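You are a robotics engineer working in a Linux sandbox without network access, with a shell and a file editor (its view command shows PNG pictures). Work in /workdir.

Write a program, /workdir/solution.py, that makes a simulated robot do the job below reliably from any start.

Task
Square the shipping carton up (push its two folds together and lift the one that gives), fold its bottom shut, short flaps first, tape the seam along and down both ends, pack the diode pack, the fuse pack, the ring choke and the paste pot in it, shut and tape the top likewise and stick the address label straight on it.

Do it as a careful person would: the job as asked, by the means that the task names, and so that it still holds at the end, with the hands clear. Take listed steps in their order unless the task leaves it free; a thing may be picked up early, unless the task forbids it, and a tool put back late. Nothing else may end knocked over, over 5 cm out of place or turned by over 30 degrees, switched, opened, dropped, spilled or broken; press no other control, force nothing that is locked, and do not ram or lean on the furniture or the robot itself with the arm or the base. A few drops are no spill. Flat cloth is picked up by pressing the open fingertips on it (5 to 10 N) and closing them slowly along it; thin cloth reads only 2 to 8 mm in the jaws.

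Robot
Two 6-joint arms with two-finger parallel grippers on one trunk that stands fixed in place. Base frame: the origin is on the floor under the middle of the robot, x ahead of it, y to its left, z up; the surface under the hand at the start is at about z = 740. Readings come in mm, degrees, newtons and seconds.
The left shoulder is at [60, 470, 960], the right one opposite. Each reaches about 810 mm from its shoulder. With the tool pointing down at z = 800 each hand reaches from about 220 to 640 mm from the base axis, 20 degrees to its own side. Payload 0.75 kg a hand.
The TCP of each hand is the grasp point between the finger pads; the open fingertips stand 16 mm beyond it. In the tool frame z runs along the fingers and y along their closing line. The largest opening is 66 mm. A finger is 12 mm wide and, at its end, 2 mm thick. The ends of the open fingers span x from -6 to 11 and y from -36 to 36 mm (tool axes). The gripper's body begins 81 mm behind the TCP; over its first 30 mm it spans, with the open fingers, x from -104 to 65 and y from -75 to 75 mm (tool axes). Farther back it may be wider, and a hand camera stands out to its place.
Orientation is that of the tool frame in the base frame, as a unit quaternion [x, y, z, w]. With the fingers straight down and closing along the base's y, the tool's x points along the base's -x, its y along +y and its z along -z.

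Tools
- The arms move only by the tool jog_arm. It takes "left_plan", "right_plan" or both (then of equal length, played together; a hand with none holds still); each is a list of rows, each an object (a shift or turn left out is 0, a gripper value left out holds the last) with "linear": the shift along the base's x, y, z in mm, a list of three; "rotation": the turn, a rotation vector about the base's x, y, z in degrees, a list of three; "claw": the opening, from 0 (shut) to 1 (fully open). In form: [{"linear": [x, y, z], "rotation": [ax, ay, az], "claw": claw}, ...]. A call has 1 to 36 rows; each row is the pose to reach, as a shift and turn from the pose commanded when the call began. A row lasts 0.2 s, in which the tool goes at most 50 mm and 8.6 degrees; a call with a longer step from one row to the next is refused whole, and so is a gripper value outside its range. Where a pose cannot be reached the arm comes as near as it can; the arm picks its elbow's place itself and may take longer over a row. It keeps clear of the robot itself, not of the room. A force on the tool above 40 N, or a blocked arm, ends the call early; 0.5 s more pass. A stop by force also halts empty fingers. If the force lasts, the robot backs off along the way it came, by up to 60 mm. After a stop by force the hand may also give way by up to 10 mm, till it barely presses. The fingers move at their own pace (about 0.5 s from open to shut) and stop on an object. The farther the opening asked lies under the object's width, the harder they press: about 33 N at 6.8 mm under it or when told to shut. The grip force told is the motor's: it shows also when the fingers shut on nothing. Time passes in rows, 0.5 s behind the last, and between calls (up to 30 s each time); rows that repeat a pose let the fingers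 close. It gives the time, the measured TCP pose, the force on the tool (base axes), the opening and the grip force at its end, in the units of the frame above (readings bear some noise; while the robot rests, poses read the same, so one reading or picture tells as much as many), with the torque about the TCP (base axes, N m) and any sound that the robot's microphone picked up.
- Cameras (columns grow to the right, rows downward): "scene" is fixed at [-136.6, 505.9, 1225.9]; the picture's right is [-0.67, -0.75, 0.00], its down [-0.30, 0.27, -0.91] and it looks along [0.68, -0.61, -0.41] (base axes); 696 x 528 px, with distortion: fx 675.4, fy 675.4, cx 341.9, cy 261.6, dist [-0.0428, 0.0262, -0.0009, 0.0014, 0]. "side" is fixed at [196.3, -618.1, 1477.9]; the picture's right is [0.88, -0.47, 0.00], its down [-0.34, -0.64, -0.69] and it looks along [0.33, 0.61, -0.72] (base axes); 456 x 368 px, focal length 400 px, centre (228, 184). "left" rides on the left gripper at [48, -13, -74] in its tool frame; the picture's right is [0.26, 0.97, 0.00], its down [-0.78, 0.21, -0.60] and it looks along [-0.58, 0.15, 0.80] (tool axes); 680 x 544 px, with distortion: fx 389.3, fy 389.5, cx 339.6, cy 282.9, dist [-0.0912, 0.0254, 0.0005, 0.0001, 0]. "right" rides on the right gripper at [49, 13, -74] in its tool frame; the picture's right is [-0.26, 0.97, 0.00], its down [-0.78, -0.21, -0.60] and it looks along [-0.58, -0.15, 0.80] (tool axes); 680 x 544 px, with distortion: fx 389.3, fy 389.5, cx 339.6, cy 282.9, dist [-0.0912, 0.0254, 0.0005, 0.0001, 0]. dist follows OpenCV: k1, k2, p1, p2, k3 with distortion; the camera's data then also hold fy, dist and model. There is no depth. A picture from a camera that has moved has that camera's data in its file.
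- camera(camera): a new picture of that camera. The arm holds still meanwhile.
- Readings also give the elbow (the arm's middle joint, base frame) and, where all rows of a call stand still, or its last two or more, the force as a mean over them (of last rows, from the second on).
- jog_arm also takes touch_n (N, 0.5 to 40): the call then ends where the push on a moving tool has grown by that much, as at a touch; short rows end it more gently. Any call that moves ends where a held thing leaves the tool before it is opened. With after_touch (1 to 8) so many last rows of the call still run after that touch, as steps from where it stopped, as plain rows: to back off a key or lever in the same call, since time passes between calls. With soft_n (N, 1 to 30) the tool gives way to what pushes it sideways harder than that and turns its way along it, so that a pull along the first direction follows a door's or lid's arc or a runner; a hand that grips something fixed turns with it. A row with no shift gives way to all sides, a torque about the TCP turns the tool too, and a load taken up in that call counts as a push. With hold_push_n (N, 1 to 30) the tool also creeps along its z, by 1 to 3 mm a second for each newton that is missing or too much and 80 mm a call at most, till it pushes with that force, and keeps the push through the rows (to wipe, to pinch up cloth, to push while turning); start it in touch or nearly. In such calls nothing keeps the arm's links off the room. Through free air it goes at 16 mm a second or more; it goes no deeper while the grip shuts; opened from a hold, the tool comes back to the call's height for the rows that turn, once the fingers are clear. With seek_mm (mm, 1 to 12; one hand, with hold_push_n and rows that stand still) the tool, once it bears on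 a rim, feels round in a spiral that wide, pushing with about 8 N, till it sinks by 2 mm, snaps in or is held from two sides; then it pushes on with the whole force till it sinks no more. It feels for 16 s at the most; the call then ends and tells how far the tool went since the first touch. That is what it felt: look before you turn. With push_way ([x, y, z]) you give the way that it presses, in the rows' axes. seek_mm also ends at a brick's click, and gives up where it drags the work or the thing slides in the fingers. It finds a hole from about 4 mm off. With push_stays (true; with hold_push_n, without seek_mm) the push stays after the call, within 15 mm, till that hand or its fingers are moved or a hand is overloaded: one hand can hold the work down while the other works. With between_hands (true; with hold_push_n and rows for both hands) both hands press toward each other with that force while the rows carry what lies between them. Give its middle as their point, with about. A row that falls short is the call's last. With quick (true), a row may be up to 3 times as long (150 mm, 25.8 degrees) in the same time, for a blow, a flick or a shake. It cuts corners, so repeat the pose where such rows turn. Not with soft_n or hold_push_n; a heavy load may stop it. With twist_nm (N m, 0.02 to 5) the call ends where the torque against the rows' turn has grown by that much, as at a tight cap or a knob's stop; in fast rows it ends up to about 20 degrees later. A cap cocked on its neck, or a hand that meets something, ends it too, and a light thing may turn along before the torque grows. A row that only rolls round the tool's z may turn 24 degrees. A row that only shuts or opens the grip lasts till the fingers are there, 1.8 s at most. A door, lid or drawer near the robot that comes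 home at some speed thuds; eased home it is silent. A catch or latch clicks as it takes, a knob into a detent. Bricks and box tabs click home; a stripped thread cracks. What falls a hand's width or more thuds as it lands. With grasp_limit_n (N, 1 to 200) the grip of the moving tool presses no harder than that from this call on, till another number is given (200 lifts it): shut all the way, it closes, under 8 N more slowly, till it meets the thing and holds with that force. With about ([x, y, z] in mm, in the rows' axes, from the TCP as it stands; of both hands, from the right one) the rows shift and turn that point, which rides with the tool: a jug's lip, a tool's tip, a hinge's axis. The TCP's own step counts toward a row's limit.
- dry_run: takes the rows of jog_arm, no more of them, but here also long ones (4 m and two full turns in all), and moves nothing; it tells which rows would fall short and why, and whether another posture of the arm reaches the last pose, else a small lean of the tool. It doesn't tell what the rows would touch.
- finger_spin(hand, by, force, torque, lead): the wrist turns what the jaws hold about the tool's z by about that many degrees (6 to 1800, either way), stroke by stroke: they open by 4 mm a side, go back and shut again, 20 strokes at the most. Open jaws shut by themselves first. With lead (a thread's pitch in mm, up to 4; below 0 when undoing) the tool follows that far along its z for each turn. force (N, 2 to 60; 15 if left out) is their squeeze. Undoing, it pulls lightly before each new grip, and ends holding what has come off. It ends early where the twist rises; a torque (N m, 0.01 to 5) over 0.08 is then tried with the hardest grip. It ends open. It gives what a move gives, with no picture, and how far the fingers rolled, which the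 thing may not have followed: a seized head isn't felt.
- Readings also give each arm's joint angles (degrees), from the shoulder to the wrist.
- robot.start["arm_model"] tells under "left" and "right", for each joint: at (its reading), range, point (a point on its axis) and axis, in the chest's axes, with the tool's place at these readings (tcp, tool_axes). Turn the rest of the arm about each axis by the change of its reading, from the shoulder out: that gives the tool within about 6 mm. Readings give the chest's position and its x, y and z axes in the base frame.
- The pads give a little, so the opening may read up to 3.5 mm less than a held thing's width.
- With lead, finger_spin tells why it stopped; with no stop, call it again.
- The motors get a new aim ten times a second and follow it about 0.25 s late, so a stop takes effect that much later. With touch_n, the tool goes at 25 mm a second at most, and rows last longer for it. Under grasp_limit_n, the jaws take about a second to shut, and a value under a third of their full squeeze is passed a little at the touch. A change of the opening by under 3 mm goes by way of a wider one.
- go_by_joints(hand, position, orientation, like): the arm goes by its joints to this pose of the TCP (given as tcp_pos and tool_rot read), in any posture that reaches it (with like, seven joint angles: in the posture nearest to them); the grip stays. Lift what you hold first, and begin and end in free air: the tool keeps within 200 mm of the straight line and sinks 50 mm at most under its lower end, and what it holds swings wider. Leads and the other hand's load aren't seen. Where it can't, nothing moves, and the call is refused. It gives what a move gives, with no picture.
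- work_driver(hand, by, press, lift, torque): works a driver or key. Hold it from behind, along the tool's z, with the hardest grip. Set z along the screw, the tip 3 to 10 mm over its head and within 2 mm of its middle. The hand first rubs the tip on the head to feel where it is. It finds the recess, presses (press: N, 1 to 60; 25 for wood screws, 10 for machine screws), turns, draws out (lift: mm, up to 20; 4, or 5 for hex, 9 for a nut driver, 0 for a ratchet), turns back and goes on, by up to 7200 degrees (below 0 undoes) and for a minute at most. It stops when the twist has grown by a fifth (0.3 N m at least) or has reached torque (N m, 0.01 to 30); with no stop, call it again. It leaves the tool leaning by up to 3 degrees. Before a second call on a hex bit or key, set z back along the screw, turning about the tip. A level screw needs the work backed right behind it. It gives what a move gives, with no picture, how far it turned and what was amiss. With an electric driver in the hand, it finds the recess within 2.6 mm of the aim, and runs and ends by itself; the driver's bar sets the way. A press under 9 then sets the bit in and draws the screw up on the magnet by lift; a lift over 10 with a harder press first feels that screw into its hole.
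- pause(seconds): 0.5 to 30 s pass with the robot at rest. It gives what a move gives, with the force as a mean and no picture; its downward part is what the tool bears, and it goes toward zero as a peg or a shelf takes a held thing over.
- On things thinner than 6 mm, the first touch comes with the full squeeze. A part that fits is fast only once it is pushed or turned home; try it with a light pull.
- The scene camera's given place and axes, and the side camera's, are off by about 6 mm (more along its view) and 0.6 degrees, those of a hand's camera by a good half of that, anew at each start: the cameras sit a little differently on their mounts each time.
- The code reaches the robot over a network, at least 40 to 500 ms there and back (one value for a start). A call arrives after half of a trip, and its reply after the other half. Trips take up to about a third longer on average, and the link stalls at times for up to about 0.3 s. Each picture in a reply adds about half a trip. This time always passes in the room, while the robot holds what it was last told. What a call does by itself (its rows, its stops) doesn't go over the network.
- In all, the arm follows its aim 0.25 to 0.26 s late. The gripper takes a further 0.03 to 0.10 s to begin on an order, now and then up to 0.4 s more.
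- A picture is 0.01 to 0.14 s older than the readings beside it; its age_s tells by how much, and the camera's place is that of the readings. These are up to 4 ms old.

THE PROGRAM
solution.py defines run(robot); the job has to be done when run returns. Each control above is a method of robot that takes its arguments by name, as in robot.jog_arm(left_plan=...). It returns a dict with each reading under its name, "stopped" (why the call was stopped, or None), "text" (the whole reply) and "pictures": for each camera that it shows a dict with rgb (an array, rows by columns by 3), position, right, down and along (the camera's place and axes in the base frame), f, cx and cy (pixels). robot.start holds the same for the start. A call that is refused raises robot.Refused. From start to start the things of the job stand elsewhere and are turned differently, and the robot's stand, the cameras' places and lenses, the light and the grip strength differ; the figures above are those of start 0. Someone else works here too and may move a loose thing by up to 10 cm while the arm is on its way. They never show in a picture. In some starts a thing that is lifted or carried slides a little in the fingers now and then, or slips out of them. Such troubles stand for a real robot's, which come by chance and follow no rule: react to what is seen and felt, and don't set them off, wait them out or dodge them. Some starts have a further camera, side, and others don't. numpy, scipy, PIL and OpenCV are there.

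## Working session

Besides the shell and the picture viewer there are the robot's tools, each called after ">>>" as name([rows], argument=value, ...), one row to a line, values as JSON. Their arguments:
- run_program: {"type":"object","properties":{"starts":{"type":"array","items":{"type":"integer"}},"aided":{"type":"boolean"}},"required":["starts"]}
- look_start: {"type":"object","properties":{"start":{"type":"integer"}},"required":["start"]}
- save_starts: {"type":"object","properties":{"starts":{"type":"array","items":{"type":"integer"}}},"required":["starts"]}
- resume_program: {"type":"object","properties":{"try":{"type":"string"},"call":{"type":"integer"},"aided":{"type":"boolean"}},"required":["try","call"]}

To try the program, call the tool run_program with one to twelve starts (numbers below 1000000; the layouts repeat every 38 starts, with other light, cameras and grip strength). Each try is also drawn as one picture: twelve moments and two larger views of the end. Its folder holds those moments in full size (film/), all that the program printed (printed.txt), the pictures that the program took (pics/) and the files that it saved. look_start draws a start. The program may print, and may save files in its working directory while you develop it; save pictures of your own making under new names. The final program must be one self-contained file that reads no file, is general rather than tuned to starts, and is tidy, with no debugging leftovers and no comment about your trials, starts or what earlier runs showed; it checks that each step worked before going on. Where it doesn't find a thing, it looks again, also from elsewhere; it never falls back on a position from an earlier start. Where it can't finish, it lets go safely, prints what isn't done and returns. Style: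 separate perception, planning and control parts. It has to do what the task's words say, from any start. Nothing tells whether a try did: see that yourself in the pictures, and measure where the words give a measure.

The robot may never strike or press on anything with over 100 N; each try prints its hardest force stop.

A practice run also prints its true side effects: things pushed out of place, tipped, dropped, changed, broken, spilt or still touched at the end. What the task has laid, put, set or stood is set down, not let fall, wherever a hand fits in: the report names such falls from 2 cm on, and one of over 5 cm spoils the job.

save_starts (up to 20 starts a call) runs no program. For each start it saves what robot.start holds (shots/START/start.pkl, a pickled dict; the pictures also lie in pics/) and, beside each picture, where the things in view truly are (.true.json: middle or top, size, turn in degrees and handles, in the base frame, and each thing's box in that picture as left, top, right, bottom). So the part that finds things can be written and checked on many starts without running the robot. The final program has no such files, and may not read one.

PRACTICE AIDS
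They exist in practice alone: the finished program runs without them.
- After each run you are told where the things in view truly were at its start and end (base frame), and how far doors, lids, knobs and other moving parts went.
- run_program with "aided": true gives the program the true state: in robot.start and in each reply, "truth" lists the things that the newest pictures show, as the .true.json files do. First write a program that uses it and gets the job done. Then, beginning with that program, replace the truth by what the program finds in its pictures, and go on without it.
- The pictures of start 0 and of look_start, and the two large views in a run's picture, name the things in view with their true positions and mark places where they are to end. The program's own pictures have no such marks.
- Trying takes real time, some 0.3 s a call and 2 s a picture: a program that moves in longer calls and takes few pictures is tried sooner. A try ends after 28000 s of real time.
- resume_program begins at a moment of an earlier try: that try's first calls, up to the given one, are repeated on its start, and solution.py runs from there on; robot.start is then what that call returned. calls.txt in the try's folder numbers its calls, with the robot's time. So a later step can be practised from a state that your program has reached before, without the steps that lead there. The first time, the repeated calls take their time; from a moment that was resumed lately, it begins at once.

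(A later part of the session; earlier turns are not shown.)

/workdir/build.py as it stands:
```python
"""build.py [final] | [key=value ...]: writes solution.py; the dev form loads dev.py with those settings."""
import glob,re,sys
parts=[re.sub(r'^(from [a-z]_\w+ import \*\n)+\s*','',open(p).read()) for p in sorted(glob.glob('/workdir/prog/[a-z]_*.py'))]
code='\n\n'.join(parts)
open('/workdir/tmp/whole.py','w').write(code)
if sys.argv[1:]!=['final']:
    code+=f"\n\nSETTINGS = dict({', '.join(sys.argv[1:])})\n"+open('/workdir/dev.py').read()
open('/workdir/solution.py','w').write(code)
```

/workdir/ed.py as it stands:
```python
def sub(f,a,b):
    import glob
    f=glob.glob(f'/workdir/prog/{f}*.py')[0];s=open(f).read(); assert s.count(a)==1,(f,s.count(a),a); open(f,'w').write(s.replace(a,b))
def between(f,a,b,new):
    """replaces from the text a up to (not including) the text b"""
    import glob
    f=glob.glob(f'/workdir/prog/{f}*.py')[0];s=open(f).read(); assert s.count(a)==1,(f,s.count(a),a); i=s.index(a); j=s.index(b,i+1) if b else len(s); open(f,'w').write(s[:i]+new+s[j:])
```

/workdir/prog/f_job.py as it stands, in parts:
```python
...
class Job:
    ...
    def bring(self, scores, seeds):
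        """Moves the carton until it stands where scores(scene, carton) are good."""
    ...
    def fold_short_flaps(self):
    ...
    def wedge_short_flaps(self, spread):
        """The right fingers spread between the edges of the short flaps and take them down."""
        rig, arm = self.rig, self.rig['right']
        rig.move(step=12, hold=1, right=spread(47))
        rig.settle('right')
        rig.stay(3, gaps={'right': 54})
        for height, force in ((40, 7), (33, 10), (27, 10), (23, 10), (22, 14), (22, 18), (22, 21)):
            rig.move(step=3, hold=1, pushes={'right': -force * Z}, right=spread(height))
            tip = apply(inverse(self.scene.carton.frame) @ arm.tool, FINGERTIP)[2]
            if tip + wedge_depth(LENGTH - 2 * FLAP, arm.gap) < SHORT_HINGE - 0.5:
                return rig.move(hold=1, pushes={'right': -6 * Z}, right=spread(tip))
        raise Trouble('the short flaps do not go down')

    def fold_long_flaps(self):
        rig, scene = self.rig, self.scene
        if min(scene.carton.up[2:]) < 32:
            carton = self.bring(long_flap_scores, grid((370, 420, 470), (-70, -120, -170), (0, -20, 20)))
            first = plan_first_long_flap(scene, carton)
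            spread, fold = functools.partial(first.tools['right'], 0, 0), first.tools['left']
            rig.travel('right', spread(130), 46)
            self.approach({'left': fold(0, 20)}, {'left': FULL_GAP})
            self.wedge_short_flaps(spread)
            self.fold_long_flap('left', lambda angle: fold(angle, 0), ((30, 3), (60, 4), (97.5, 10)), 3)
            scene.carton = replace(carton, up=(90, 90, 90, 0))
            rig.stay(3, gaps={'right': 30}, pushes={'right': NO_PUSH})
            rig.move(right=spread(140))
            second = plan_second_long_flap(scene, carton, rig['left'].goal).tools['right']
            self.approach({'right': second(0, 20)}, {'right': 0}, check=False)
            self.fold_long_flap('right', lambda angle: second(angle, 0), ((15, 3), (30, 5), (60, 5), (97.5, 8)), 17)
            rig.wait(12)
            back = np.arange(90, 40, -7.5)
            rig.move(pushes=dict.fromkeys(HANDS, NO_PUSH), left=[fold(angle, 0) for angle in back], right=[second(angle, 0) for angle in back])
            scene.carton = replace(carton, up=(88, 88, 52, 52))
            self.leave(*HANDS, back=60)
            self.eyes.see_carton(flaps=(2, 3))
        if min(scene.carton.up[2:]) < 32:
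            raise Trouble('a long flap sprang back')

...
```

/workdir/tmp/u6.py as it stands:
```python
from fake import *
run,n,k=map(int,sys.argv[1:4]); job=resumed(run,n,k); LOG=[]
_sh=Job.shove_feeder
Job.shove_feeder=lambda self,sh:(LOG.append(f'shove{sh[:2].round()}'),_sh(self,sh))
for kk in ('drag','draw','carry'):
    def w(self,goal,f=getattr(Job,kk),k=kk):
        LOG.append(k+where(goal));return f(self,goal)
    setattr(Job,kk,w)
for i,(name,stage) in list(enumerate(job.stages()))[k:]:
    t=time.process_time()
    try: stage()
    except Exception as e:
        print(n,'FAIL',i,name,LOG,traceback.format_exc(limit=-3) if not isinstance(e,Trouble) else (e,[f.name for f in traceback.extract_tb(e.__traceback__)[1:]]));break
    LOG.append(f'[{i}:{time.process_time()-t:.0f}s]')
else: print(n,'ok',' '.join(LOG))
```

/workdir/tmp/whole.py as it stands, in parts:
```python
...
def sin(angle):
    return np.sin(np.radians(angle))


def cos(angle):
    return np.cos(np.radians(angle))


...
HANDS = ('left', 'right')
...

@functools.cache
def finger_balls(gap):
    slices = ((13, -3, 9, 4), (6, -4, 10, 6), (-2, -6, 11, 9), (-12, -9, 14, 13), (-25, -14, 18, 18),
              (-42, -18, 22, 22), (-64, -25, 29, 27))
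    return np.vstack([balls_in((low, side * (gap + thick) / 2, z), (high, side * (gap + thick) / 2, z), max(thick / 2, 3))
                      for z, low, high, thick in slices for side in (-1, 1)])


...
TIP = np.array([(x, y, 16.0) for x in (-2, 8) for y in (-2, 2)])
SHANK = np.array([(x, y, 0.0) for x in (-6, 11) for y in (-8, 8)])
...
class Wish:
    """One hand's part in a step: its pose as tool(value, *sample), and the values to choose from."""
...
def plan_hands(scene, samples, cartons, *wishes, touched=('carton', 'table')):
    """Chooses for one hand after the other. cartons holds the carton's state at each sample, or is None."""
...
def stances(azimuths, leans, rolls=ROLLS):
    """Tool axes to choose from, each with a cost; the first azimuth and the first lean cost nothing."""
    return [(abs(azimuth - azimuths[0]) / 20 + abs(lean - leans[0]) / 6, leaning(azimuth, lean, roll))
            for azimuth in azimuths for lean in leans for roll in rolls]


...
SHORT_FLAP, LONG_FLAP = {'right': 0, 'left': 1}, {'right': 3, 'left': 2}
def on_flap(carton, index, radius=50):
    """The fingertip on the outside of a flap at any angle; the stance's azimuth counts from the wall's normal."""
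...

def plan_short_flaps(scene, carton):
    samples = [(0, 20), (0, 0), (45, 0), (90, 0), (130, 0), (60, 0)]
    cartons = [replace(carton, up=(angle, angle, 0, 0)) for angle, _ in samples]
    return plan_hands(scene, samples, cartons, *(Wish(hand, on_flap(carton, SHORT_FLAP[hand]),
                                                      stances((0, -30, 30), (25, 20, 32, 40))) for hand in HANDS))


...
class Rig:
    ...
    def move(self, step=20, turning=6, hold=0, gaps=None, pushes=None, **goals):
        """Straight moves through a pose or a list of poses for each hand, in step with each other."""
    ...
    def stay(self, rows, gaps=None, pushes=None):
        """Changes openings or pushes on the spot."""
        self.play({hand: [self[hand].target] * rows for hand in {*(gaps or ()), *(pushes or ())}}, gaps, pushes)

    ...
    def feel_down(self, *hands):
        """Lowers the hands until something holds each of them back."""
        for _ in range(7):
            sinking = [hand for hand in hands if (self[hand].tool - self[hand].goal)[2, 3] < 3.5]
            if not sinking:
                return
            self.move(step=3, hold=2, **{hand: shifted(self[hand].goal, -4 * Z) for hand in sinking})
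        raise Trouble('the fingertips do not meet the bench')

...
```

```bash
cd /workdir && for s in 14 24 4 17 18 10; do echo "-- $s"; grep "wedge" runs/072_start$s/trace.txt | head -11 | sed -E 's/^([0-9]+) t[0-9]+ [a-z_>]+/\1 /; s/\[ +/[/g; s/ +/ /g' | cut -c1-150; done
```

```text
-- 14
185 |r [407 -165 903] e[0 0 0] F[1 1 5] g46.0/0 lbf=65 rbf=75 c[405 -214 856]y0t90 
186 |r [408 -165 904] e[0 0 1] F[0 -1 9] g49.8/0 lbf=64 rbf=74 c[406 -213 856]y0t90 
187 |r [408 -164 901] e[0 1 5] F[-4 -4 13] g47.7/0 btf=2 lbf=66 rbf=76 c[406 -212 856]y0t90 
188 |r [408 -163 898] e[1 2 9] F[0 0 22] g46.1/0 btf=3 ftf=-2 lbf=69 rbf=79 c[406 -211 856]y0t90 
189 |r [409 -161 897] e[1 4 13] F[0 0 27] g44.7/0 btf=4 ftf=-3 lbf=71 rbf=80 c[406 -210 856]y0t90 
190 |r [409 -160 895] e[2 4 15] F[-3 -3 26] g43.6/0 btf=4 ftf=-3 lbf=73 rbf=82 c[406 -209 856]y0t90 
191 |r [409 -160 891] e[2 4 13] F[1 1 27] g41.9/0 btf=5 ftf=-3 lbf=76 rbf=84 c[406 -209 856]y0t90 
192 |r [407 -166 877] e[0 -1 -1] F[4 3 16] g40.0/0 rbf=96 c[403 -214 856]y-1t90 
193 |r [407 -167 876] e[0 -2 -2] F[0 -1 16] g39.6/0 rbf=97 c[403 -215 856]y-1t90 
220 |r [398 -153 902] e[-1 1 -1] F[1 1 4] g46.1/0 lbf=58 rbf=75 c[398 -202 856]y0t90 
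221 |r [397 -155 902] e[-2 -1 -1] F[-3 -3 -2] g46.1/0 lbf=58 rbf=75 c[397 -202 856]y0t90 
-- 24
197 |r [379 -153 900] e[-1 1 0] F[2 0 4] g46.3/0 lbf=68 rbf=75 c[377 -208 856]y0t90 
198 |r [379 -153 902] e[-1 1 1] F[2 2 10] g49.6/0 bbf=-2 btf=2 lbf=67 rbf=74 c[376 -208 856]y0t90 
199 |r [379 -151 900] e[0 3 6] F[-2 -3 17] g48.3/0 bbf=-2 btf=3 ftf=-2 lbf=69 rbf=75 c[376 -206 856]y0t90 
200 |r [379 -150 897] e[0 4 10] F[0 0 22] g46.4/0 bbf=-2 btf=4 ftf=-2 lbf=72 rbf=78 c[376 -205 856]y0t90 
201 |r [380 -149 894] e[0 5 13] F[-5 -4 25] g44.8/0 bbf=-2 btf=4 ftf=-3 lbf=74 rbf=80 c[376 -204 856]y0t90 
202 |r [380 -148 891] e[1 5 14] F[-2 -1 26] g43.1/0 bbf=-2 btf=4 ftf=-3 lbf=77 rbf=82 c[377 -204 856]y0t90 
203 |r [380 -149 887] e[1 5 11] F[0 1 25] g41.8/0 bbf=-2 btf=4 ftf=-3 lbf=80 rbf=86 c[377 -204 856]y-1t90 
204 |r [379 -154 875] e[0 0 -1] F[4 4 17] g40.8/0 bbf=-2 rbf=96 c[375 -208 856]y0t90 
205 |r [379 -154 875] e[0 0 0] F[1 2 13] g40.8/0 bbf=-2 rbf=96 c[375 -208 856]y0t90 
532 |r [411 -156 834] e[0 0 -1] F[3 0 3] g46.0/0 ltf=79 rtf=72 c[415 -209 787]y179t90 
533 |r [411 -156 833] e[0 0 -1] F[2 0 7] g51.6/0 ltf=79 rtf=72 c[411 -209 787]y178t90 
-- 4
182 |r [407 -165 902] e[1 0 0] F[1 0 4] g45.9/0 lbf=68 rbf=76 c[401 -214 856]y-1t90 
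183 |r [407 -165 904] e[1 0 1] F[1 0 4] g50.1/0 lbf=66 rbf=75 c[403 -214 856]y0t90 
184 |r [408 -164 899] e[1 0 4] F[2 0 14] g47.2/0 btf=2 lbf=70 rbf=78 c[403 -213 856]y0t90 
185 |r [409 -164 894] e[2 1 6] F[2 0 17] g44.0/0 btf=2 lbf=75 rbf=82 c[403 -213 856]y0t90 
186 |r [408 -165 882] e[2 0 0] F[3 2 9] g40.9/0 lbf=85 c[402 -214 856]y-1t90 
187 |r [408 -166 877] e[1 -1 -1] F[4 1 12] g41.4/0 rbf=97 c[401 -215 857]y-1t90 
188 |r [408 -166 877] e[1 -1 0] F[2 0 10] g41.4/0 rbf=97 c[401 -215 857]y-1t90 
607 |r [410 -156 835] e[0 -1 -1] F[2 1 4] g45.3/0 ltf=76 rtf=72 c[410 -204 787]y178t90 
608 |r [410 -156 835] e[0 -1 -1] F[-2 -2 3] g50.5/0 ltf=76 rtf=72 c[408 -204 787]y178t90 
609 |r [410 -156 829] e[0 -1 0] F[1 0 10] g47.6/0 ltf=80 rtf=76 c[408 -204 787]y178t90 
610 |r [411 -157 819] e[1 -1 -2] F[3 1 9] g44.5/0 rtf=84 c[408 -204 787]y178t90 
-- 17
203 |r [404 -164 900] e[0 0 0] F[2 0 3] g45.5/0 lbf=68 rbf=75 c[392 -217 856]y-1t90 
204 |r [403 -163 900] e[-1 1 -1] F[1 1 8] g48.2/0 lbf=68 rbf=74 c[391 -217 856]y-1t90 
205 |r [404 -162 898] e[0 2 4] F[1 1 15] g46.6/0 btf=2 ftf=-2 lbf=70 rbf=76 c[391 -215 856]y-1t90 
206 |r [404 -161 893] e[0 3 7] F[-1 -2 19] g43.8/0 btf=3 ftf=-2 lbf=74 rbf=80 c[391 -214 856]y-1t90 
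207 |r [405 -161 889] e[1 3 9] F[-1 0 20] g42.2/0 btf=3 ftf=-2 lbf=77 rbf=83 c[391 -214 856]y-1t90 
208 |r [404 -164 875] e[0 0 -1] F[3 2 10] g39.4/0 rbf=95 c[390 -217 856]y-1t90 
209 |r [404 -165 874] e[0 0 -1] F[2 3 12] g39.4/0 rbf=96 c[390 -218 856]y-1t90 
210 |r [404 -165 873] e[0 -1 -2] F[0 -1 13] g39.6/0 rbf=96 c[390 -218 856]y-1t90 
211 |r [404 -165 873] e[0 -1 0] F[2 0 12] g39.6/0 rbf=97 c[390 -218 856]y-1t90 
534 |r [408 -157 834] e[0 -1 0] F[0 0 3] g44.8/0 ltf=76 rtf=71 c[403 -207 787]y178t90 
535 |r [408 -157 834] e[0 -1 0] F[-1 -2 6] g51.2/0 ltf=76 rtf=71 c[399 -208 787]y178t90 
-- 18
207 |r [411 -166 907] e[1 -1 2] F[1 1 3] g46.0/0 lbf=68 rbf=76 c[399 -221 856]y-5t90 
208 |r [410 -165 903] e[0 0 -2] F[-3 -2 3] g46.0/0 lbf=68 rbf=78 c[399 -221 856]y-5t90 
209 |r [410 -165 902] e[0 0 -2] F[11 8 -1] g45.7/0 lbf=68 rbf=77 c[399 -220 856]y-5t90 
210 |r [410 -165 905] e[0 0 0] F[8 8 -2] g46.1/0 lbf=68 rbf=75 c[399 -220 856]y-5t90 
211 |r [411 -165 907] e[1 1 2] F[-1 -1 5] g49.9/0 btf=2 lbf=66 rbf=73 c[401 -220 856]y-5t90 
212 |r [411 -163 903] e[1 2 5] F[1 0 14] g47.7/0 btf=2 lbf=69 rbf=76 c[401 -219 856]y-5t90 
213 |r [412 -163 899] e[2 2 8] F[1 0 19] g44.8/0 btf=3 lbf=73 rbf=80 c[401 -218 856]y-5t90 
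214 |r [412 -163 894] e[2 2 9] F[3 2 19] g43.0/0 btf=3 ftf=-2 lbf=77 rbf=84 c[401 -218 856]y-5t90 
215 |r [411 -166 880] e[1 -1 -1] F[4 2 9] g40.7/0 rbf=96 c[399 -221 857]y-6t90 
216 |r [411 -167 879] e[1 -2 -1] F[5 2 12] g40.9/0 rbf=96 c[399 -222 857]y-6t90 
217 |r [411 -167 879] e[1 -2 0] F[1 -1 8] g40.6/0 rbf=96 c[399 -222 857]y-6t90 
-- 10
178 |r [410 -143 902] e[-1 -1 -3] F[-2 -1 1] g46.0/0 lbf=75 rbf=78 c[403 -193 856]y0t90 
179 |r [411 -141 908] e[0 1 3] F[-7 -6 -1] g46.0/0 lbf=75 rbf=75 c[403 -193 856]y0t90 
180 |r [410 -141 906] e[0 1 0] F[2 3 2] g46.0/0 lbf=75 rbf=75 c[403 -193 856]y0t90 
181 |r [411 -140 908] e[0 2 2] F[6 6 6] g51.0/0 lbf=73 rbf=74 c[405 -193 856]y0t90 
182 |r [411 -140 903] e[0 2 4] F[1 0 13] g48.8/0 lbf=77 rbf=78 c[405 -193 856]y0t90 
183 |r [411 -141 893] e[0 1 1] F[3 3 9] g45.3/0 lbf=86 c[405 -194 856]y0t90 
184 |r [409 -143 882] e[-2 -1 -4] F[2 1 4] g45.3/0 lbf=95 rbf=97 c[403 -196 858]y0t90 
185 |r [409 -143 881] e[-1 -1 -1] F[-1 -2 7] g45.5/0 lbf=96 rbf=98 c[404 -196 858]y0t90 
552 |r [408 -160 839] e[-1 -3 0] F[2 1 3] g45.9/0 ltf=76 rtf=69 c[407 -208 787]y-179t90 
553 |r [410 -156 840] e[1 1 0] F[-6 -6 2] g45.9/0 ltf=76 rtf=69 c[407 -208 787]y-179t90 
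554 |r [410 -156 840] e[1 1 1] F[-6 -6 3] g52.1/0 ltf=75 rtf=68 c[408 -208 787]y-179t90 
```

```bash
cd /workdir && cat > tmp/e1.py <<'E'
from ed import *
sub('d_s','''def plan_short_flaps(scene, carton):
''','''def deepest_fold(stance):
    """The angle of a flap at which the finger's shank, and no longer its tip, lies against it."""
    for angle in range(130, 100, -1):
        normal = stance.T @ (cos(angle), 0, sin(angle))
        if (SHANK @ normal).min() > (TIP @ normal).min():
            break
    return angle


def plan_short_flaps(scene, carton):
    """A flap springs back by two fifths of its fold, so both are folded well into the carton."""
''')
sub('d_s','''    return plan_hands(scene, samples, cartons, *(Wish(hand, on_flap(carton, SHORT_FLAP[hand]),
                                                      stances((0, -30, 30), (25, 20, 32, 40))) for hand in HANDS))
''','''    return plan_hands(scene, samples, cartons, *(Wish(hand, on_flap(carton, SHORT_FLAP[hand]), folding_stances()) for hand in HANDS))
''')
sub('d_s','''def plan_short_flaps(scene, carton):
''','''@functools.cache
def folding_stances():
    return [(cost + max(126 - deepest_fold(stance), 0), stance) for cost, stance in stances((0, -30, 30), (25, 20, 32, 40))]


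def plan_short_flaps(scene, carton):
''')
between('f_','''        rig.stay(3, gaps={'right': 54})
''','''            tip = apply''','''        rig.stay(3, gaps={'right': 54})
        for height, force in ((40, 7), (33, 10), (27, 10), (23, 10), (22, 14), (22, 18), (19, 18), (15, 18), (12, 18)):
            rig.move(step=3, hold=1, gaps={'right': min(arm.gap + 6, 54)}, pushes={'right': -force * Z}, right=spread(height))
''')
sub('f_','''        if min(scene.carton.up[2:]) < 32:
            carton = self.bring(long''','''        if min(scene.carton.up[2:]) < 32:
            if min(scene.carton.up[:2]) < 60:
                self.fold_short_flaps()
            carton = self.bring(long''')
sub('f_','''            self.wedge_short_flaps(spread)
''','''            scene.carton = replace(carton, up=(55, 55, *carton.up[2:]))
            self.wedge_short_flaps(spread)
''')
E
cat ed.py; ./py tmp/e1.py && grep -n "def wedge_short" -A16 prog/f_job.py; grep -n "def locate_carton" -B2 -A50 prog/c_perception.py
```

```text
def sub(f,a,b):
    import glob
    f=glob.glob(f'/workdir/prog/{f}*.py')[0];s=open(f).read(); assert s.count(a)==1,(f,s.count(a),a); open(f,'w').write(s.replace(a,b))
def between(f,a,b,new):
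    """replaces from the text a up to (not including) the text b"""
    import glob
    f=glob.glob(f'/workdir/prog/{f}*.py')[0];s=open(f).read(); assert s.count(a)==1,(f,s.count(a),a); i=s.index(a); j=s.index(b,i+1) if b else len(s); open(f,'w').write(s[:i]+new+s[j:])
490:    def wedge_short_flaps(self, spread):
491-        """The right fingers spread between the edges of the short flaps and take them down."""
492-        rig, arm = self.rig, self.rig['right']
493-        rig.move(step=12, hold=1, right=spread(47))
494-        rig.settle('right')
495-        rig.stay(3, gaps={'right': 54})
496-        for height, force in ((40, 7), (33, 10), (27, 10), (23, 10), (22, 14), (22, 18), (19, 18), (15, 18), (12, 18)):
497-            rig.move(step=3, hold=1, gaps={'right': min(arm.gap + 6, 54)}, pushes={'right': -force * Z}, right=spread(height))
498-            tip = apply(inverse(self.scene.carton.frame) @ arm.tool, FINGERTIP)[2]
499-            if tip + wedge_depth(LENGTH - 2 * FLAP, arm.gap) < SHORT_HINGE - 0.5:
500-                return rig.move(hold=1, pushes={'right': -6 * Z}, right=spread(tip))
501-        raise Trouble('the short flaps do not go down')
502-
503-    def fold_long_flaps(self):
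504-        rig, scene = self.rig, self.scene
505-        if min(scene.carton.up[2:]) < 32:
506-            if min(scene.carton.up[:2]) < 60:
370-
371-
372:def locate_carton(views, carton, flaps=()):
373-    """The carton as the views show it, and how well it fits; the named up flaps are measured too."""
374-    def changed(start, values):
375-        return replace(start, frame=nudged(start.frame, values[:3]),
376-                       up=tuple(np.clip(start.up + values[4:], -60, 92).tolist())).skewed(start.skew + values[3])
377-
378-    def fitted(start, steps, rounds):
379-        values, quality = fit(views, board_colour, lambda v: [corners(solid) for solid in changed(start, v).blocks()], steps, rounds)
380-        return changed(start, values), quality
381-
382-    rough, _ = fitted(carton, (32, 32, 8, 0, 0, 0, 0, 0), 3)
383-    return fitted(rough, (4, 4, 2, 8 * carton.loose, *(44 * (k in flaps) for k in range(4))), 5)
384-
385-
386-def taped_way(views, carton):
387-    """The outline does not tell which end is the taped one, but the tape on the side that faces up does."""
388-    def shown(state):
389-        up = state.frame[2, :3].round()
390-        if up[2] < 0:
391-            return 0.4
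392-        points = np.linspace((-90, 0, 0), (90, 0, 0), 40) if up[2] else np.linspace((0, 0, -5), (0, 0, -25), 20) + OUTER[0] * up
393-        return np.nan_to_num(share_of(views, tape_colour, apply(state.frame, points + OUTER[2] * Z)))
394-    return max(carton, carton.reversed(), key=shown)
395-
396-
397-def shows_bench(view, edge):
398-    """For each pixel whether the front part of the bench lies behind it."""
399-    rays = view.rays(np.dstack(np.meshgrid(*map(np.arange, PICTURE)))) @ edge[:3, :3]
400-    camera = apply(inverse(edge), view.frame[:3, 3])
401-    inward = camera[0] + camera[2] * rays[..., 0] / np.maximum(-rays[..., 2], 1e-6)
402-    return (inward > 5) & (inward < 430)
403-
404-
405-def disagreement(view, carton, edge):
406-    """The share of the carton's image that shows the bench, or cardboard that reaches out of it on the bench."""
407-    window, part = cover(view, [corners(solid) for solid in carton.blocks()])
408-    mask, margin = np.zeros(PICTURE[::-1], np.uint8), np.ones((25, 25), np.uint8)
409-    mask[window] = part
410-    votes = board_colour(view) * view.seen
411-    _, patches = cv2.connectedComponents(cv2.morphologyEx((votes > 0.5).astype(np.uint8), cv2.MORPH_OPEN, margin[:11, :11]))
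412-    own = np.isin(patches, patches[(mask > 0) & (patches > 0)]) & shows_bench(view, edge)
413-    wrong = ((bench_colour(view) * view.seen > 0.5) & (cv2.erode(mask, margin) > 0)) | (own & (cv2.dilate(mask, margin) == 0))
414-    return wrong.sum() / (((mask > 0) & view.seen).sum() + 30000)
415-
416-
417-def find_edge(views, table):
418-    """A frame on the bench's near edge, with x pointing inward."""
419-    ends = np.array([(280, -650, table), (280, 250, table)])
420-
421-    def parts(values):
422-        edge = ends + np.outer(np.clip((values[0] + values[1], values[0] - values[1]), -120, 120), X)
```

```bash
cd /workdir && python build.py final && (timeout 550 ./py tmp/u6.py 72 5 5 > tmp/o1.txt 2>&1 & timeout 550 ./py tmp/u6.py 72 4 5 > tmp/o2.txt 2>&1; wait); cat tmp/o1.txt tmp/o2.txt; grep -n "feel_down" runs/072_start14/trace.txt | cut -c1-220 | head; grep -E "stopped|!!" runs/072_start14/out.txt | cut -c1-250
```

```text
5 ok draw(430,-108,-80) [5:7s] [6:1s] draw(470,-170,-10) [7:3s] [8:3s] carry(470,-170,-10) carry(470,-170,170) [9:10s] draw(472,-232,-10) [10:5s] [11:2s] [12:2s] [13:2s] draw(454,-120,-60) [14:7s] draw(420,-170,0) [15:3s] [16:3s] carry(444,-94,-15) [17:6s] carry(448,-98,-0) shove[ 18. -62.] shove[ 18. -62.] [18:8s]
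4 ok draw(320,-132,-95) [5:25s] [6:1s] draw(420,-170,0) [7:3s] [8:2s] carry(420,-170,0) carry(420,-170,-180) [9:13s] draw(460,-184,0) [10:4s] [11:3s] [12:2s] [13:2s] draw(454,-120,-60) [14:6s] draw(432,-182,-5) [15:4s] [16:2s] carry(430,-130,-25) [17:9s] shove[ -9. -60.] [18:1s]
46:79 t223 open_carton>feel_down>move |l [514 36 744] e[0 0 1] F[-2 2 4] g0.0/26 |r [361 -306 742] e[-2 0 0] F[-6 -1 8] g0.1/26 lw=2 c[466 -67 742]y-113t0 
47:80 t224 open_carton>feel_down>move |l [515 36 744] e[1 0 4] F[-14 10  8] g0.0/26 |r [361 -306 742] e[-1 0 3] F[-14 -5 23] g0.1/26 lw=2 c[466 -67 742]y-113t0 
48:81 t226 open_carton>feel_down>move |r [359 -306 743] e[0 0 0] F[-4 0 4] g0.1/0 lw=2 c[466 -67 742]y-113t0 
59:96 t267 open_carton>feel_down>move |l [516 34 746] e[2 -1 3] F[-2 2 4] g0.3/23 |r [364 -305 744] e[1 1 1] F[-3 -1 4] g0.0/26 lw=2 c[466 -67 742]y-113t0 
60:97 t269 open_carton>feel_down>move |l [516 34 744] e[2 -1 4] F[-10  9  9] g0.3/23 |r [363 -306 742] e[0 1 3] F[-11 -5 15] g0.0/26 lw=2 c[466 -67 742]y-113t0 
61:98 t270 open_carton>feel_down>move |r [364 -306 742] e[1 1 7] F[-14 -7 27] g0.0/26 lw=2 c[466 -67 742]y-113t0 
81 !! ['stopped in row 4 (right hand): the force on the tool passed its limit at 44 N (the readings are from after the stop); the commanded pose is now the measured one']
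TROUBLE stopped in row 4 (right hand): the force on the tool passed its limit at 44 N (the readings are from after the stop); the commanded pose is now the measured one @ 81 open_carton>feel_down>move>_t
```

```bash
cd /workdir && cat > tmp/e2.py <<'E'
from ed import *
sub('e_','''        for _ in range(7):
            sinking = [hand for hand in hands if (self[hand].tool - self[hand].goal)[2, 3] < 3.5]
''','''        def held_back(arm):
            return (arm.tool - arm.goal)[2, 3] + max(arm.force[2] - 9, 0) / 6 > 3.5

        for _ in range(7):
            sinking = [hand for hand in hands if not held_back(self[hand])]
''')
E
./py tmp/e2.py; grep -h "feel_down" runs/072_start*/trace.txt | grep -oE "\|[lr] \[[^]]*\] e\[[^]]*\] F\[[^]]*\]" | sed -E 's/\[ */[/g' | awk '{gsub(/[][]|e|F/," ");print $1,$7,$10}' | sort | uniq -c | sort -k2,2 -k3,3n -k4,4n | awk '{printf "%s:%s,%s(%s) ",$2,$3,$4,$1}'; echo; python build.py
```

```text
|l:-2,4(1) |l:-2,5(1) |l:-1,4(1) |l:-1,5(1) |l:0,4(3) |l:0,6(2) |l:1,4(2) |l:2,4(2) |l:2,5(1) |l:2,6(2) |l:2,7(1) |l:3,4(1) |l:3,6(2) |l:3,7(1) |l:3,8(1) |l:3,9(2) |l:4,3(1) |l:4,4(2) |l:4,6(1) |l:4,8(1) |l:4,9(3) |l:5,3(1) |l:6,11(1) |l:6,12(1) |l:6,13(2) |l:6,15(1) |l:7,10(2) |l:7,13(2) |l:7,16(1) |r:-1,4(1) |r:0,4(5) |r:0,6(1) |r:0,8(2) |r:0,10(1) |r:1,3(1) |r:1,4(2) |r:1,5(1) |r:2,3(2) |r:2,4(1) |r:2,5(2) |r:2,6(1) |r:2,8(1) |r:2,9(2) |r:2,10(1) |r:2,11(1) |r:2,12(1) |r:3,15(1) |r:3,23(1) |r:4,4(1) |r:4,7(1) |r:4,11(1) |r:4,15(1) |r:4,16(1) |r:4,21(1) |r:4,24(1) |r:5,18(1) |r:5,21(1) |r:5,24(1) |r:6,12(1) |r:6,14(1) |r:6,18(1) |r:6,20(1) |r:6,24(1) |r:6,27(1) |r:7,25(1) |r:7,27(1) 
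```

>>> run_program(starts=[4,9,18,5,14,7,19,20,21,25,26,28], aided=true)

```text
start 4: the program ran to its end; ended at 2571 s after 1094 calls; force stops 0; side effects: none; picture: runs/074_start4/film.png
truly, at the start (base frame, mm): shipping carton middle [447.0, -115.0, 742.0], turned -86.0 degrees; diode pack middle [558.0, 207.0, 759.0], turned -90.0 degrees; shipping carton inside top [408.0, -118.0, 813.0], turned -86.0 degrees; fuse pack middle [558.0, 110.0, 760.0], turned -90.0 degrees; ring choke middle [482.0, 210.0, 756.0], turned -90.0 degrees; paste pot middle [482.0, 115.0, 760.0], turned -90.0 degrees; address label middle [323.0, 167.0, 815.0], turned -84.0 degrees; label feeder middle [348.0, 170.0, 777.0], turned -84.0 degrees; goods tray middle [520.0, 165.0, 746.0], turned -90.0 degrees; shipping carton left bottom flap middle [368.0, -90.0, 748.0], turned to 0.0 degrees (shut 90.0, open 0.0); shipping carton front bottom flap middle [366.0, -121.0, 742.0], turned to 0.0 degrees (shut 90.0, open 0.0); shipping carton back bottom flap middle [375.0, -260.0, 751.0], turned to 0.0 degrees (shut 90.0, open 0.0); shipping carton left wall middle [445.0, -85.0, 748.0], turned to 2.0 degrees (shut 90.0, open 0.0); shipping carton right bottom flap middle [381.0, -290.0, 744.0], turned to -0.0 degrees (shut 90.0, open 0.0); shipping carton back wall middle [457.0, -255.0, 751.0], turned to 178.0 degrees (shut 90.0, open 0.0); shipping carton left top flap middle [523.0, -80.0, 748.0], turned to 0.0 degrees (shut 90.0, open 0.0)
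truly, at the end (base frame, mm): shipping carton middle [400.0, -197.0, 787.0], turned 155.0 degrees; diode pack middle [457.0, -116.0, 760.0], turned -117.0 degrees; shipping carton inside top [430.0, -132.0, 748.0], turned 155.0 degrees; fuse pack middle [408.0, -84.0, 762.0], turned -124.0 degrees; ring choke middle [427.0, -179.0, 757.0], turned -140.0 degrees; paste pot middle [374.0, -153.0, 762.0], turned 120.0 degrees; address label middle [434.0, -111.0, 835.0], turned -114.0 degrees; shipping carton front top flap middle [415.0, -165.0, 833.0], turned to 90.1 degrees (shut 90.0, open 0.0); label feeder middle [355.0, 172.0, 777.0], turned -74.0 degrees; shipping carton left top flap middle [486.0, -160.0, 829.0], turned to 89.8 degrees (shut 90.0, open 0.0); red tape gun middle [424.0, -540.0, 769.0], turned -19.0 degrees; shipping carton right top flap middle [368.0, -101.0, 829.0], turned to 89.8 degrees (shut 90.0, open 0.0); shipping carton back top flap middle [439.0, -97.0, 833.0], turned to 90.1 degrees (shut 90.0, open 0.0); shipping carton front bottom flap middle [415.0, -165.0, 742.0], turned to 90.0 degrees (shut 90.0, open 0.0); shipping carton left wall middle [519.0, -174.0, 787.0], turned to 87.3 degrees (shut 90.0, open 0.0); shipping carton right wall middle [335.0, -88.0, 787.0], turned to 87.3 degrees (shut 90.0, open 0.0)
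truly, parts that move: shipping carton left bottom flap turns from 90 (shut) to 0 (open) degrees: 0 at the start, 0 to 128.9 on the way, 89.7 at the end; shipping carton front bottom flap turns from 90 (shut) to 0 (open) degrees: 0 at the start, -4.6 to 90.4 on the way, 90 at the end; shipping carton back bottom flap turns from 90 (shut) to 0 (open) degrees: 0 at the start, -6.6 to 90.5 on the way, 90 at the end; shipping carton left wall turns from 90 (shut) to 0 (open) degrees: 2 at the start, 2 to 92.1 on the way, 87.3 at the end; shipping carton right bottom flap turns from 90 (shut) to 0 (open) degrees: -0 at the start, -0 to 125.5 on the way, 89.7 at the end; shipping carton back wall turns from 90 (shut) to 0 (open) degrees: 178 at the start, 45 to 178 on the way, 92.7 at the end; shipping carton left top flap turns from 90 (shut) to 0 (open) degrees: 0 at the start, -0.2 to 131.5 on the way, 89.8 at the end; shipping carton right wall turns from 90 (shut) to 0 (open) degrees: 2 at the start, 2 to 135 on the way, 87.3 at the end

start 9: the program ran to its end; ended at 2236 s after 967 calls; force stops 0; side effects: none; picture: runs/074_start9/film.png
truly, at the start (base frame, mm): shipping carton middle [477.0, -53.0, 742.0], turned -90.0 degrees; diode pack middle [532.0, 250.0, 759.0], turned -2.0 degrees; shipping carton inside top [437.0, -53.0, 813.0], turned -90.0 degrees; fuse pack middle [629.0, 246.0, 760.0], turned -2.0 degrees; ring choke middle [525.0, 174.0, 756.0], turned -2.0 degrees; paste pot middle [620.0, 170.0, 760.0], turned -2.0 degrees; address label middle [352.0, 260.0, 815.0], turned -92.0 degrees; label feeder middle [378.0, 259.0, 777.0], turned -92.0 degrees; shipping carton back bottom flap middle [396.0, -193.0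, 751.0], turned to 0.0 degrees (shut 90.0, open 0.0); shipping carton front bottom flap middle [395.0, -53.0, 742.0], turned to 0.0 degrees (shut 90.0, open 0.0); shipping carton left bottom flap middle [399.0, -23.0, 748.0], turned to 0.0 degrees (shut 90.0, open 0.0); shipping carton right bottom flap middle [400.0, -223.0, 744.0], turned to -0.0 degrees (shut 90.0, open 0.0); goods tray middle [572.0, 210.0, 746.0], turned -2.0 degrees; shipping carton back wall middle [477.0, -193.0, 751.0], turned to 178.0 degrees (shut 90.0, open 0.0); shipping carton left wall middle [477.0, -23.0, 748.0], turned to 2.0 degrees (shut 90.0, open 0.0); shipping carton right wall middle [478.0, -223.0, 744.0], turned to 2.0 degrees (shut 90.0, open 0.0)
truly, at the end (base frame, mm): shipping carton middle [433.0, -257.0, 787.0], turned 174.0 degrees; diode pack middle [472.0, -162.0, 761.0], turned 84.0 degrees; shipping carton inside top [441.0, -185.0, 748.0], turned 174.0 degrees; fuse pack middle [416.0, -149.0, 761.0], turned 86.0 degrees; ring choke middle [452.0, -234.0, 757.0], turned -42.0 degrees; paste pot middle [396.0, -224.0, 762.0], turned -101.0 degrees; address label middle [352.0, 260.0, 815.0], turned -92.0 degrees; shipping carton front top flap middle [437.0, -221.0, 833.0], turned to 90.3 degrees (shut 90.0, open 0.0); label feeder middle [378.0, 259.0, 777.0], turned -92.0 degrees; shipping carton right top flap middle [372.0, -176.0, 829.0], turned to 90.0 degrees (shut 90.0, open 0.0); shipping carton right wall middle [336.0, -174.0, 787.0], turned to 87.2 degrees (shut 90.0, open 0.0); shipping carton back top flap middle [438.0, -149.0, 833.0], turned to 90.3 degrees (shut 90.0, open 0.0); shipping carton left top flap middle [503.0, -194.0, 829.0],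 turned to 90.0 degrees (shut 90.0, open 0.0); shipping carton front bottom flap middle [437.0, -221.0, 742.0], turned to 90.0 degrees (shut 90.0, open 0.0); shipping carton right bottom flap middle [372.0, -176.0, 745.0], turned to 89.7 degrees (shut 90.0, open 0.0); shipping carton left wall middle [539.0, -196.0, 787.0], turned to 87.2 degrees (shut 90.0, open 0.0)
truly, parts that move: shipping carton back bottom flap turns from 90 (shut) to 0 (open) degrees: 0 at the start, -0.4 to 90.5 on the way, 90 at the end; shipping carton front bottom flap turns from 90 (shut) to 0 (open) degrees: 0 at the start, -0.5 to 90.4 on the way, 90 at the end; shipping carton left bottom flap turns from 90 (shut) to 0 (open) degrees: 0 at the start, 0 to 125.7 on the way, 89.7 at the end; shipping carton right bottom flap turns from 90 (shut) to 0 (open) degrees: -0 at the start, -0 to 125.9 on the way, 89.7 at the end; shipping carton back wall turns from 90 (shut) to 0 (open) degrees: 178 at the start, 45 to 178 on the way, 92.8 at the end; shipping carton left wall turns from 90 (shut) to 0 (open) degrees: 2 at the start, 2 to 135 on the way, 87.2 at the end; shipping carton right wall turns from 90 (shut) to 0 (open) degrees: 2 at the start, 2 to 135 on the way, 87.2 at the end; shipping carton right top flap turns from 90 (shut) to 0 (open) degrees: -0 at the start, -0.1 to 118.4 on the way, 90 at the end

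start 18: the program ran to its end; ended at 718 s after 286 calls; force stops 0; side effects: none; picture: runs/074_start18/film.png
truly, at the start (base frame, mm): shipping carton middle [465.0, -71.0, 742.0], turned -81.0 degrees; diode pack middle [621.0, 198.0, 759.0], turned 100.0 degrees; shipping carton inside top [426.0, -77.0, 813.0], turned -81.0 degrees; fuse pack middle [604.0, 293.0, 760.0], turned 100.0 degrees; ring choke middle [696.0, 208.0, 756.0], turned 100.0 degrees; paste pot middle [680.0, 302.0, 760.0], turned 100.0 degrees; address label middle [342.0, 156.0, 815.0], turned -90.0 degrees; label feeder middle [368.0, 156.0, 777.0], turned -90.0 degrees; shipping carton left bottom flap middle [384.0, -53.0, 748.0], turned to 0.0 degrees (shut 90.0, open 0.0); shipping carton front bottom flap middle [384.0, -83.0, 742.0], turned to 0.0 degrees (shut 90.0, open 0.0); shipping carton left wall middle [460.0, -41.0, 748.0], turned to 2.0 degrees (shut 90.0, open 0.0); shipping carton back bottom flap middle [406.0, -221.0, 751.0], turned to 0.0 degrees (shut 90.0, open 0.0); shipping carton right bottom flap middle [415.0, -251.0, 744.0], turned to -0.0 degrees (shut 90.0, open 0.0); shipping carton left top flap middle [536.0, -29.0, 748.0], turned to 0.0 degrees (shut 90.0, open 0.0); shipping carton back wall middle [486.0, -209.0, 751.0], turned to 178.0 degrees (shut 90.0, open 0.0); shipping carton front top flap middle [545.0, -58.0, 742.0], turned to 0.0 degrees (shut 90.0, open 0.0)
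truly, at the end (base frame, mm): shipping carton middle [298.0, -181.0, 856.0], turned -33.0 degrees; diode pack middle [621.0, 198.0, 759.0], turned 100.0 degrees; shipping carton inside top [337.0, -121.0, 896.0], turned -33.0 degrees; fuse pack middle [604.0, 293.0, 760.0], turned 100.0 degrees; ring choke middle [696.0, 208.0, 756.0], turned 100.0 degrees; paste pot middle [680.0, 302.0, 760.0], turned 100.0 degrees; address label middle [331.0, 222.0, 815.0], turned -91.0 degrees; shipping carton front bottom flap middle [298.0, -182.0, 938.0], turned to -0.7 degrees (shut 90.0, open 0.0); shipping carton right bottom flap middle [448.0, -206.0, 934.0], turned to 1.4 degrees (shut 90.0, open 0.0); shipping carton right wall middle [449.0, -207.0, 856.0], turned to 56.2 degrees (shut 90.0, open 0.0); label feeder middle [357.0, 221.0, 777.0], turned -91.0 degrees; shipping carton back bottom flap middle [428.0, -122.0, 938.0], turned to 0.3 degrees (shut 90.0, open 0.0); shipping carton left bottom flap middle [279.0, -96.0, 934.0], turned to 0.4 degrees (shut 90.0, open 0.0); shipping carton front top flap middle [299.0, -181.0, 775.0], turned to 0.6 degrees (shut 90.0, open 0.0); shipping carton right top flap middle [449.0, -208.0, 779.0], turned to -1.3 degrees (shut 90.0, open 0.0); red tape gun middle [471.0, -461.0, 769.0], turned -25.0 degrees
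truly, parts that move: shipping carton left bottom flap turns from 90 (shut) to 0 (open) degrees: 0 at the start, 0 to 1.5 on the way, 0.4 at the end; shipping carton front bottom flap turns from 90 (shut) to 0 (open) degrees: 0 at the start, -1.5 to 1 on the way, -0.7 at the end; shipping carton left wall turns from 90 (shut) to 0 (open) degrees: 2 at the start, 2 to 135 on the way, 56.2 at the end; shipping carton back bottom flap turns from 90 (shut) to 0 (open) degrees: 0 at the start, -2.7 to 0.3 on the way, 0.3 at the end; shipping carton right bottom flap turns from 90 (shut) to 0 (open) degrees: -0 at the start, -5.7 to 7.1 on the way, 1.4 at the end; shipping carton left top flap turns from 90 (shut) to 0 (open) degrees: 0 at the start, 0 to 0 on the way, 0 at the end; shipping carton back wall turns from 90 (shut) to 0 (open) degrees: 178 at the start, 45 to 178 on the way, 123.8 at the end; shipping carton front top flap turns from 90 (shut) to 0 (open) degrees: 0 at the start, -2.5 to 0.7 on the way, 0.6 at the end

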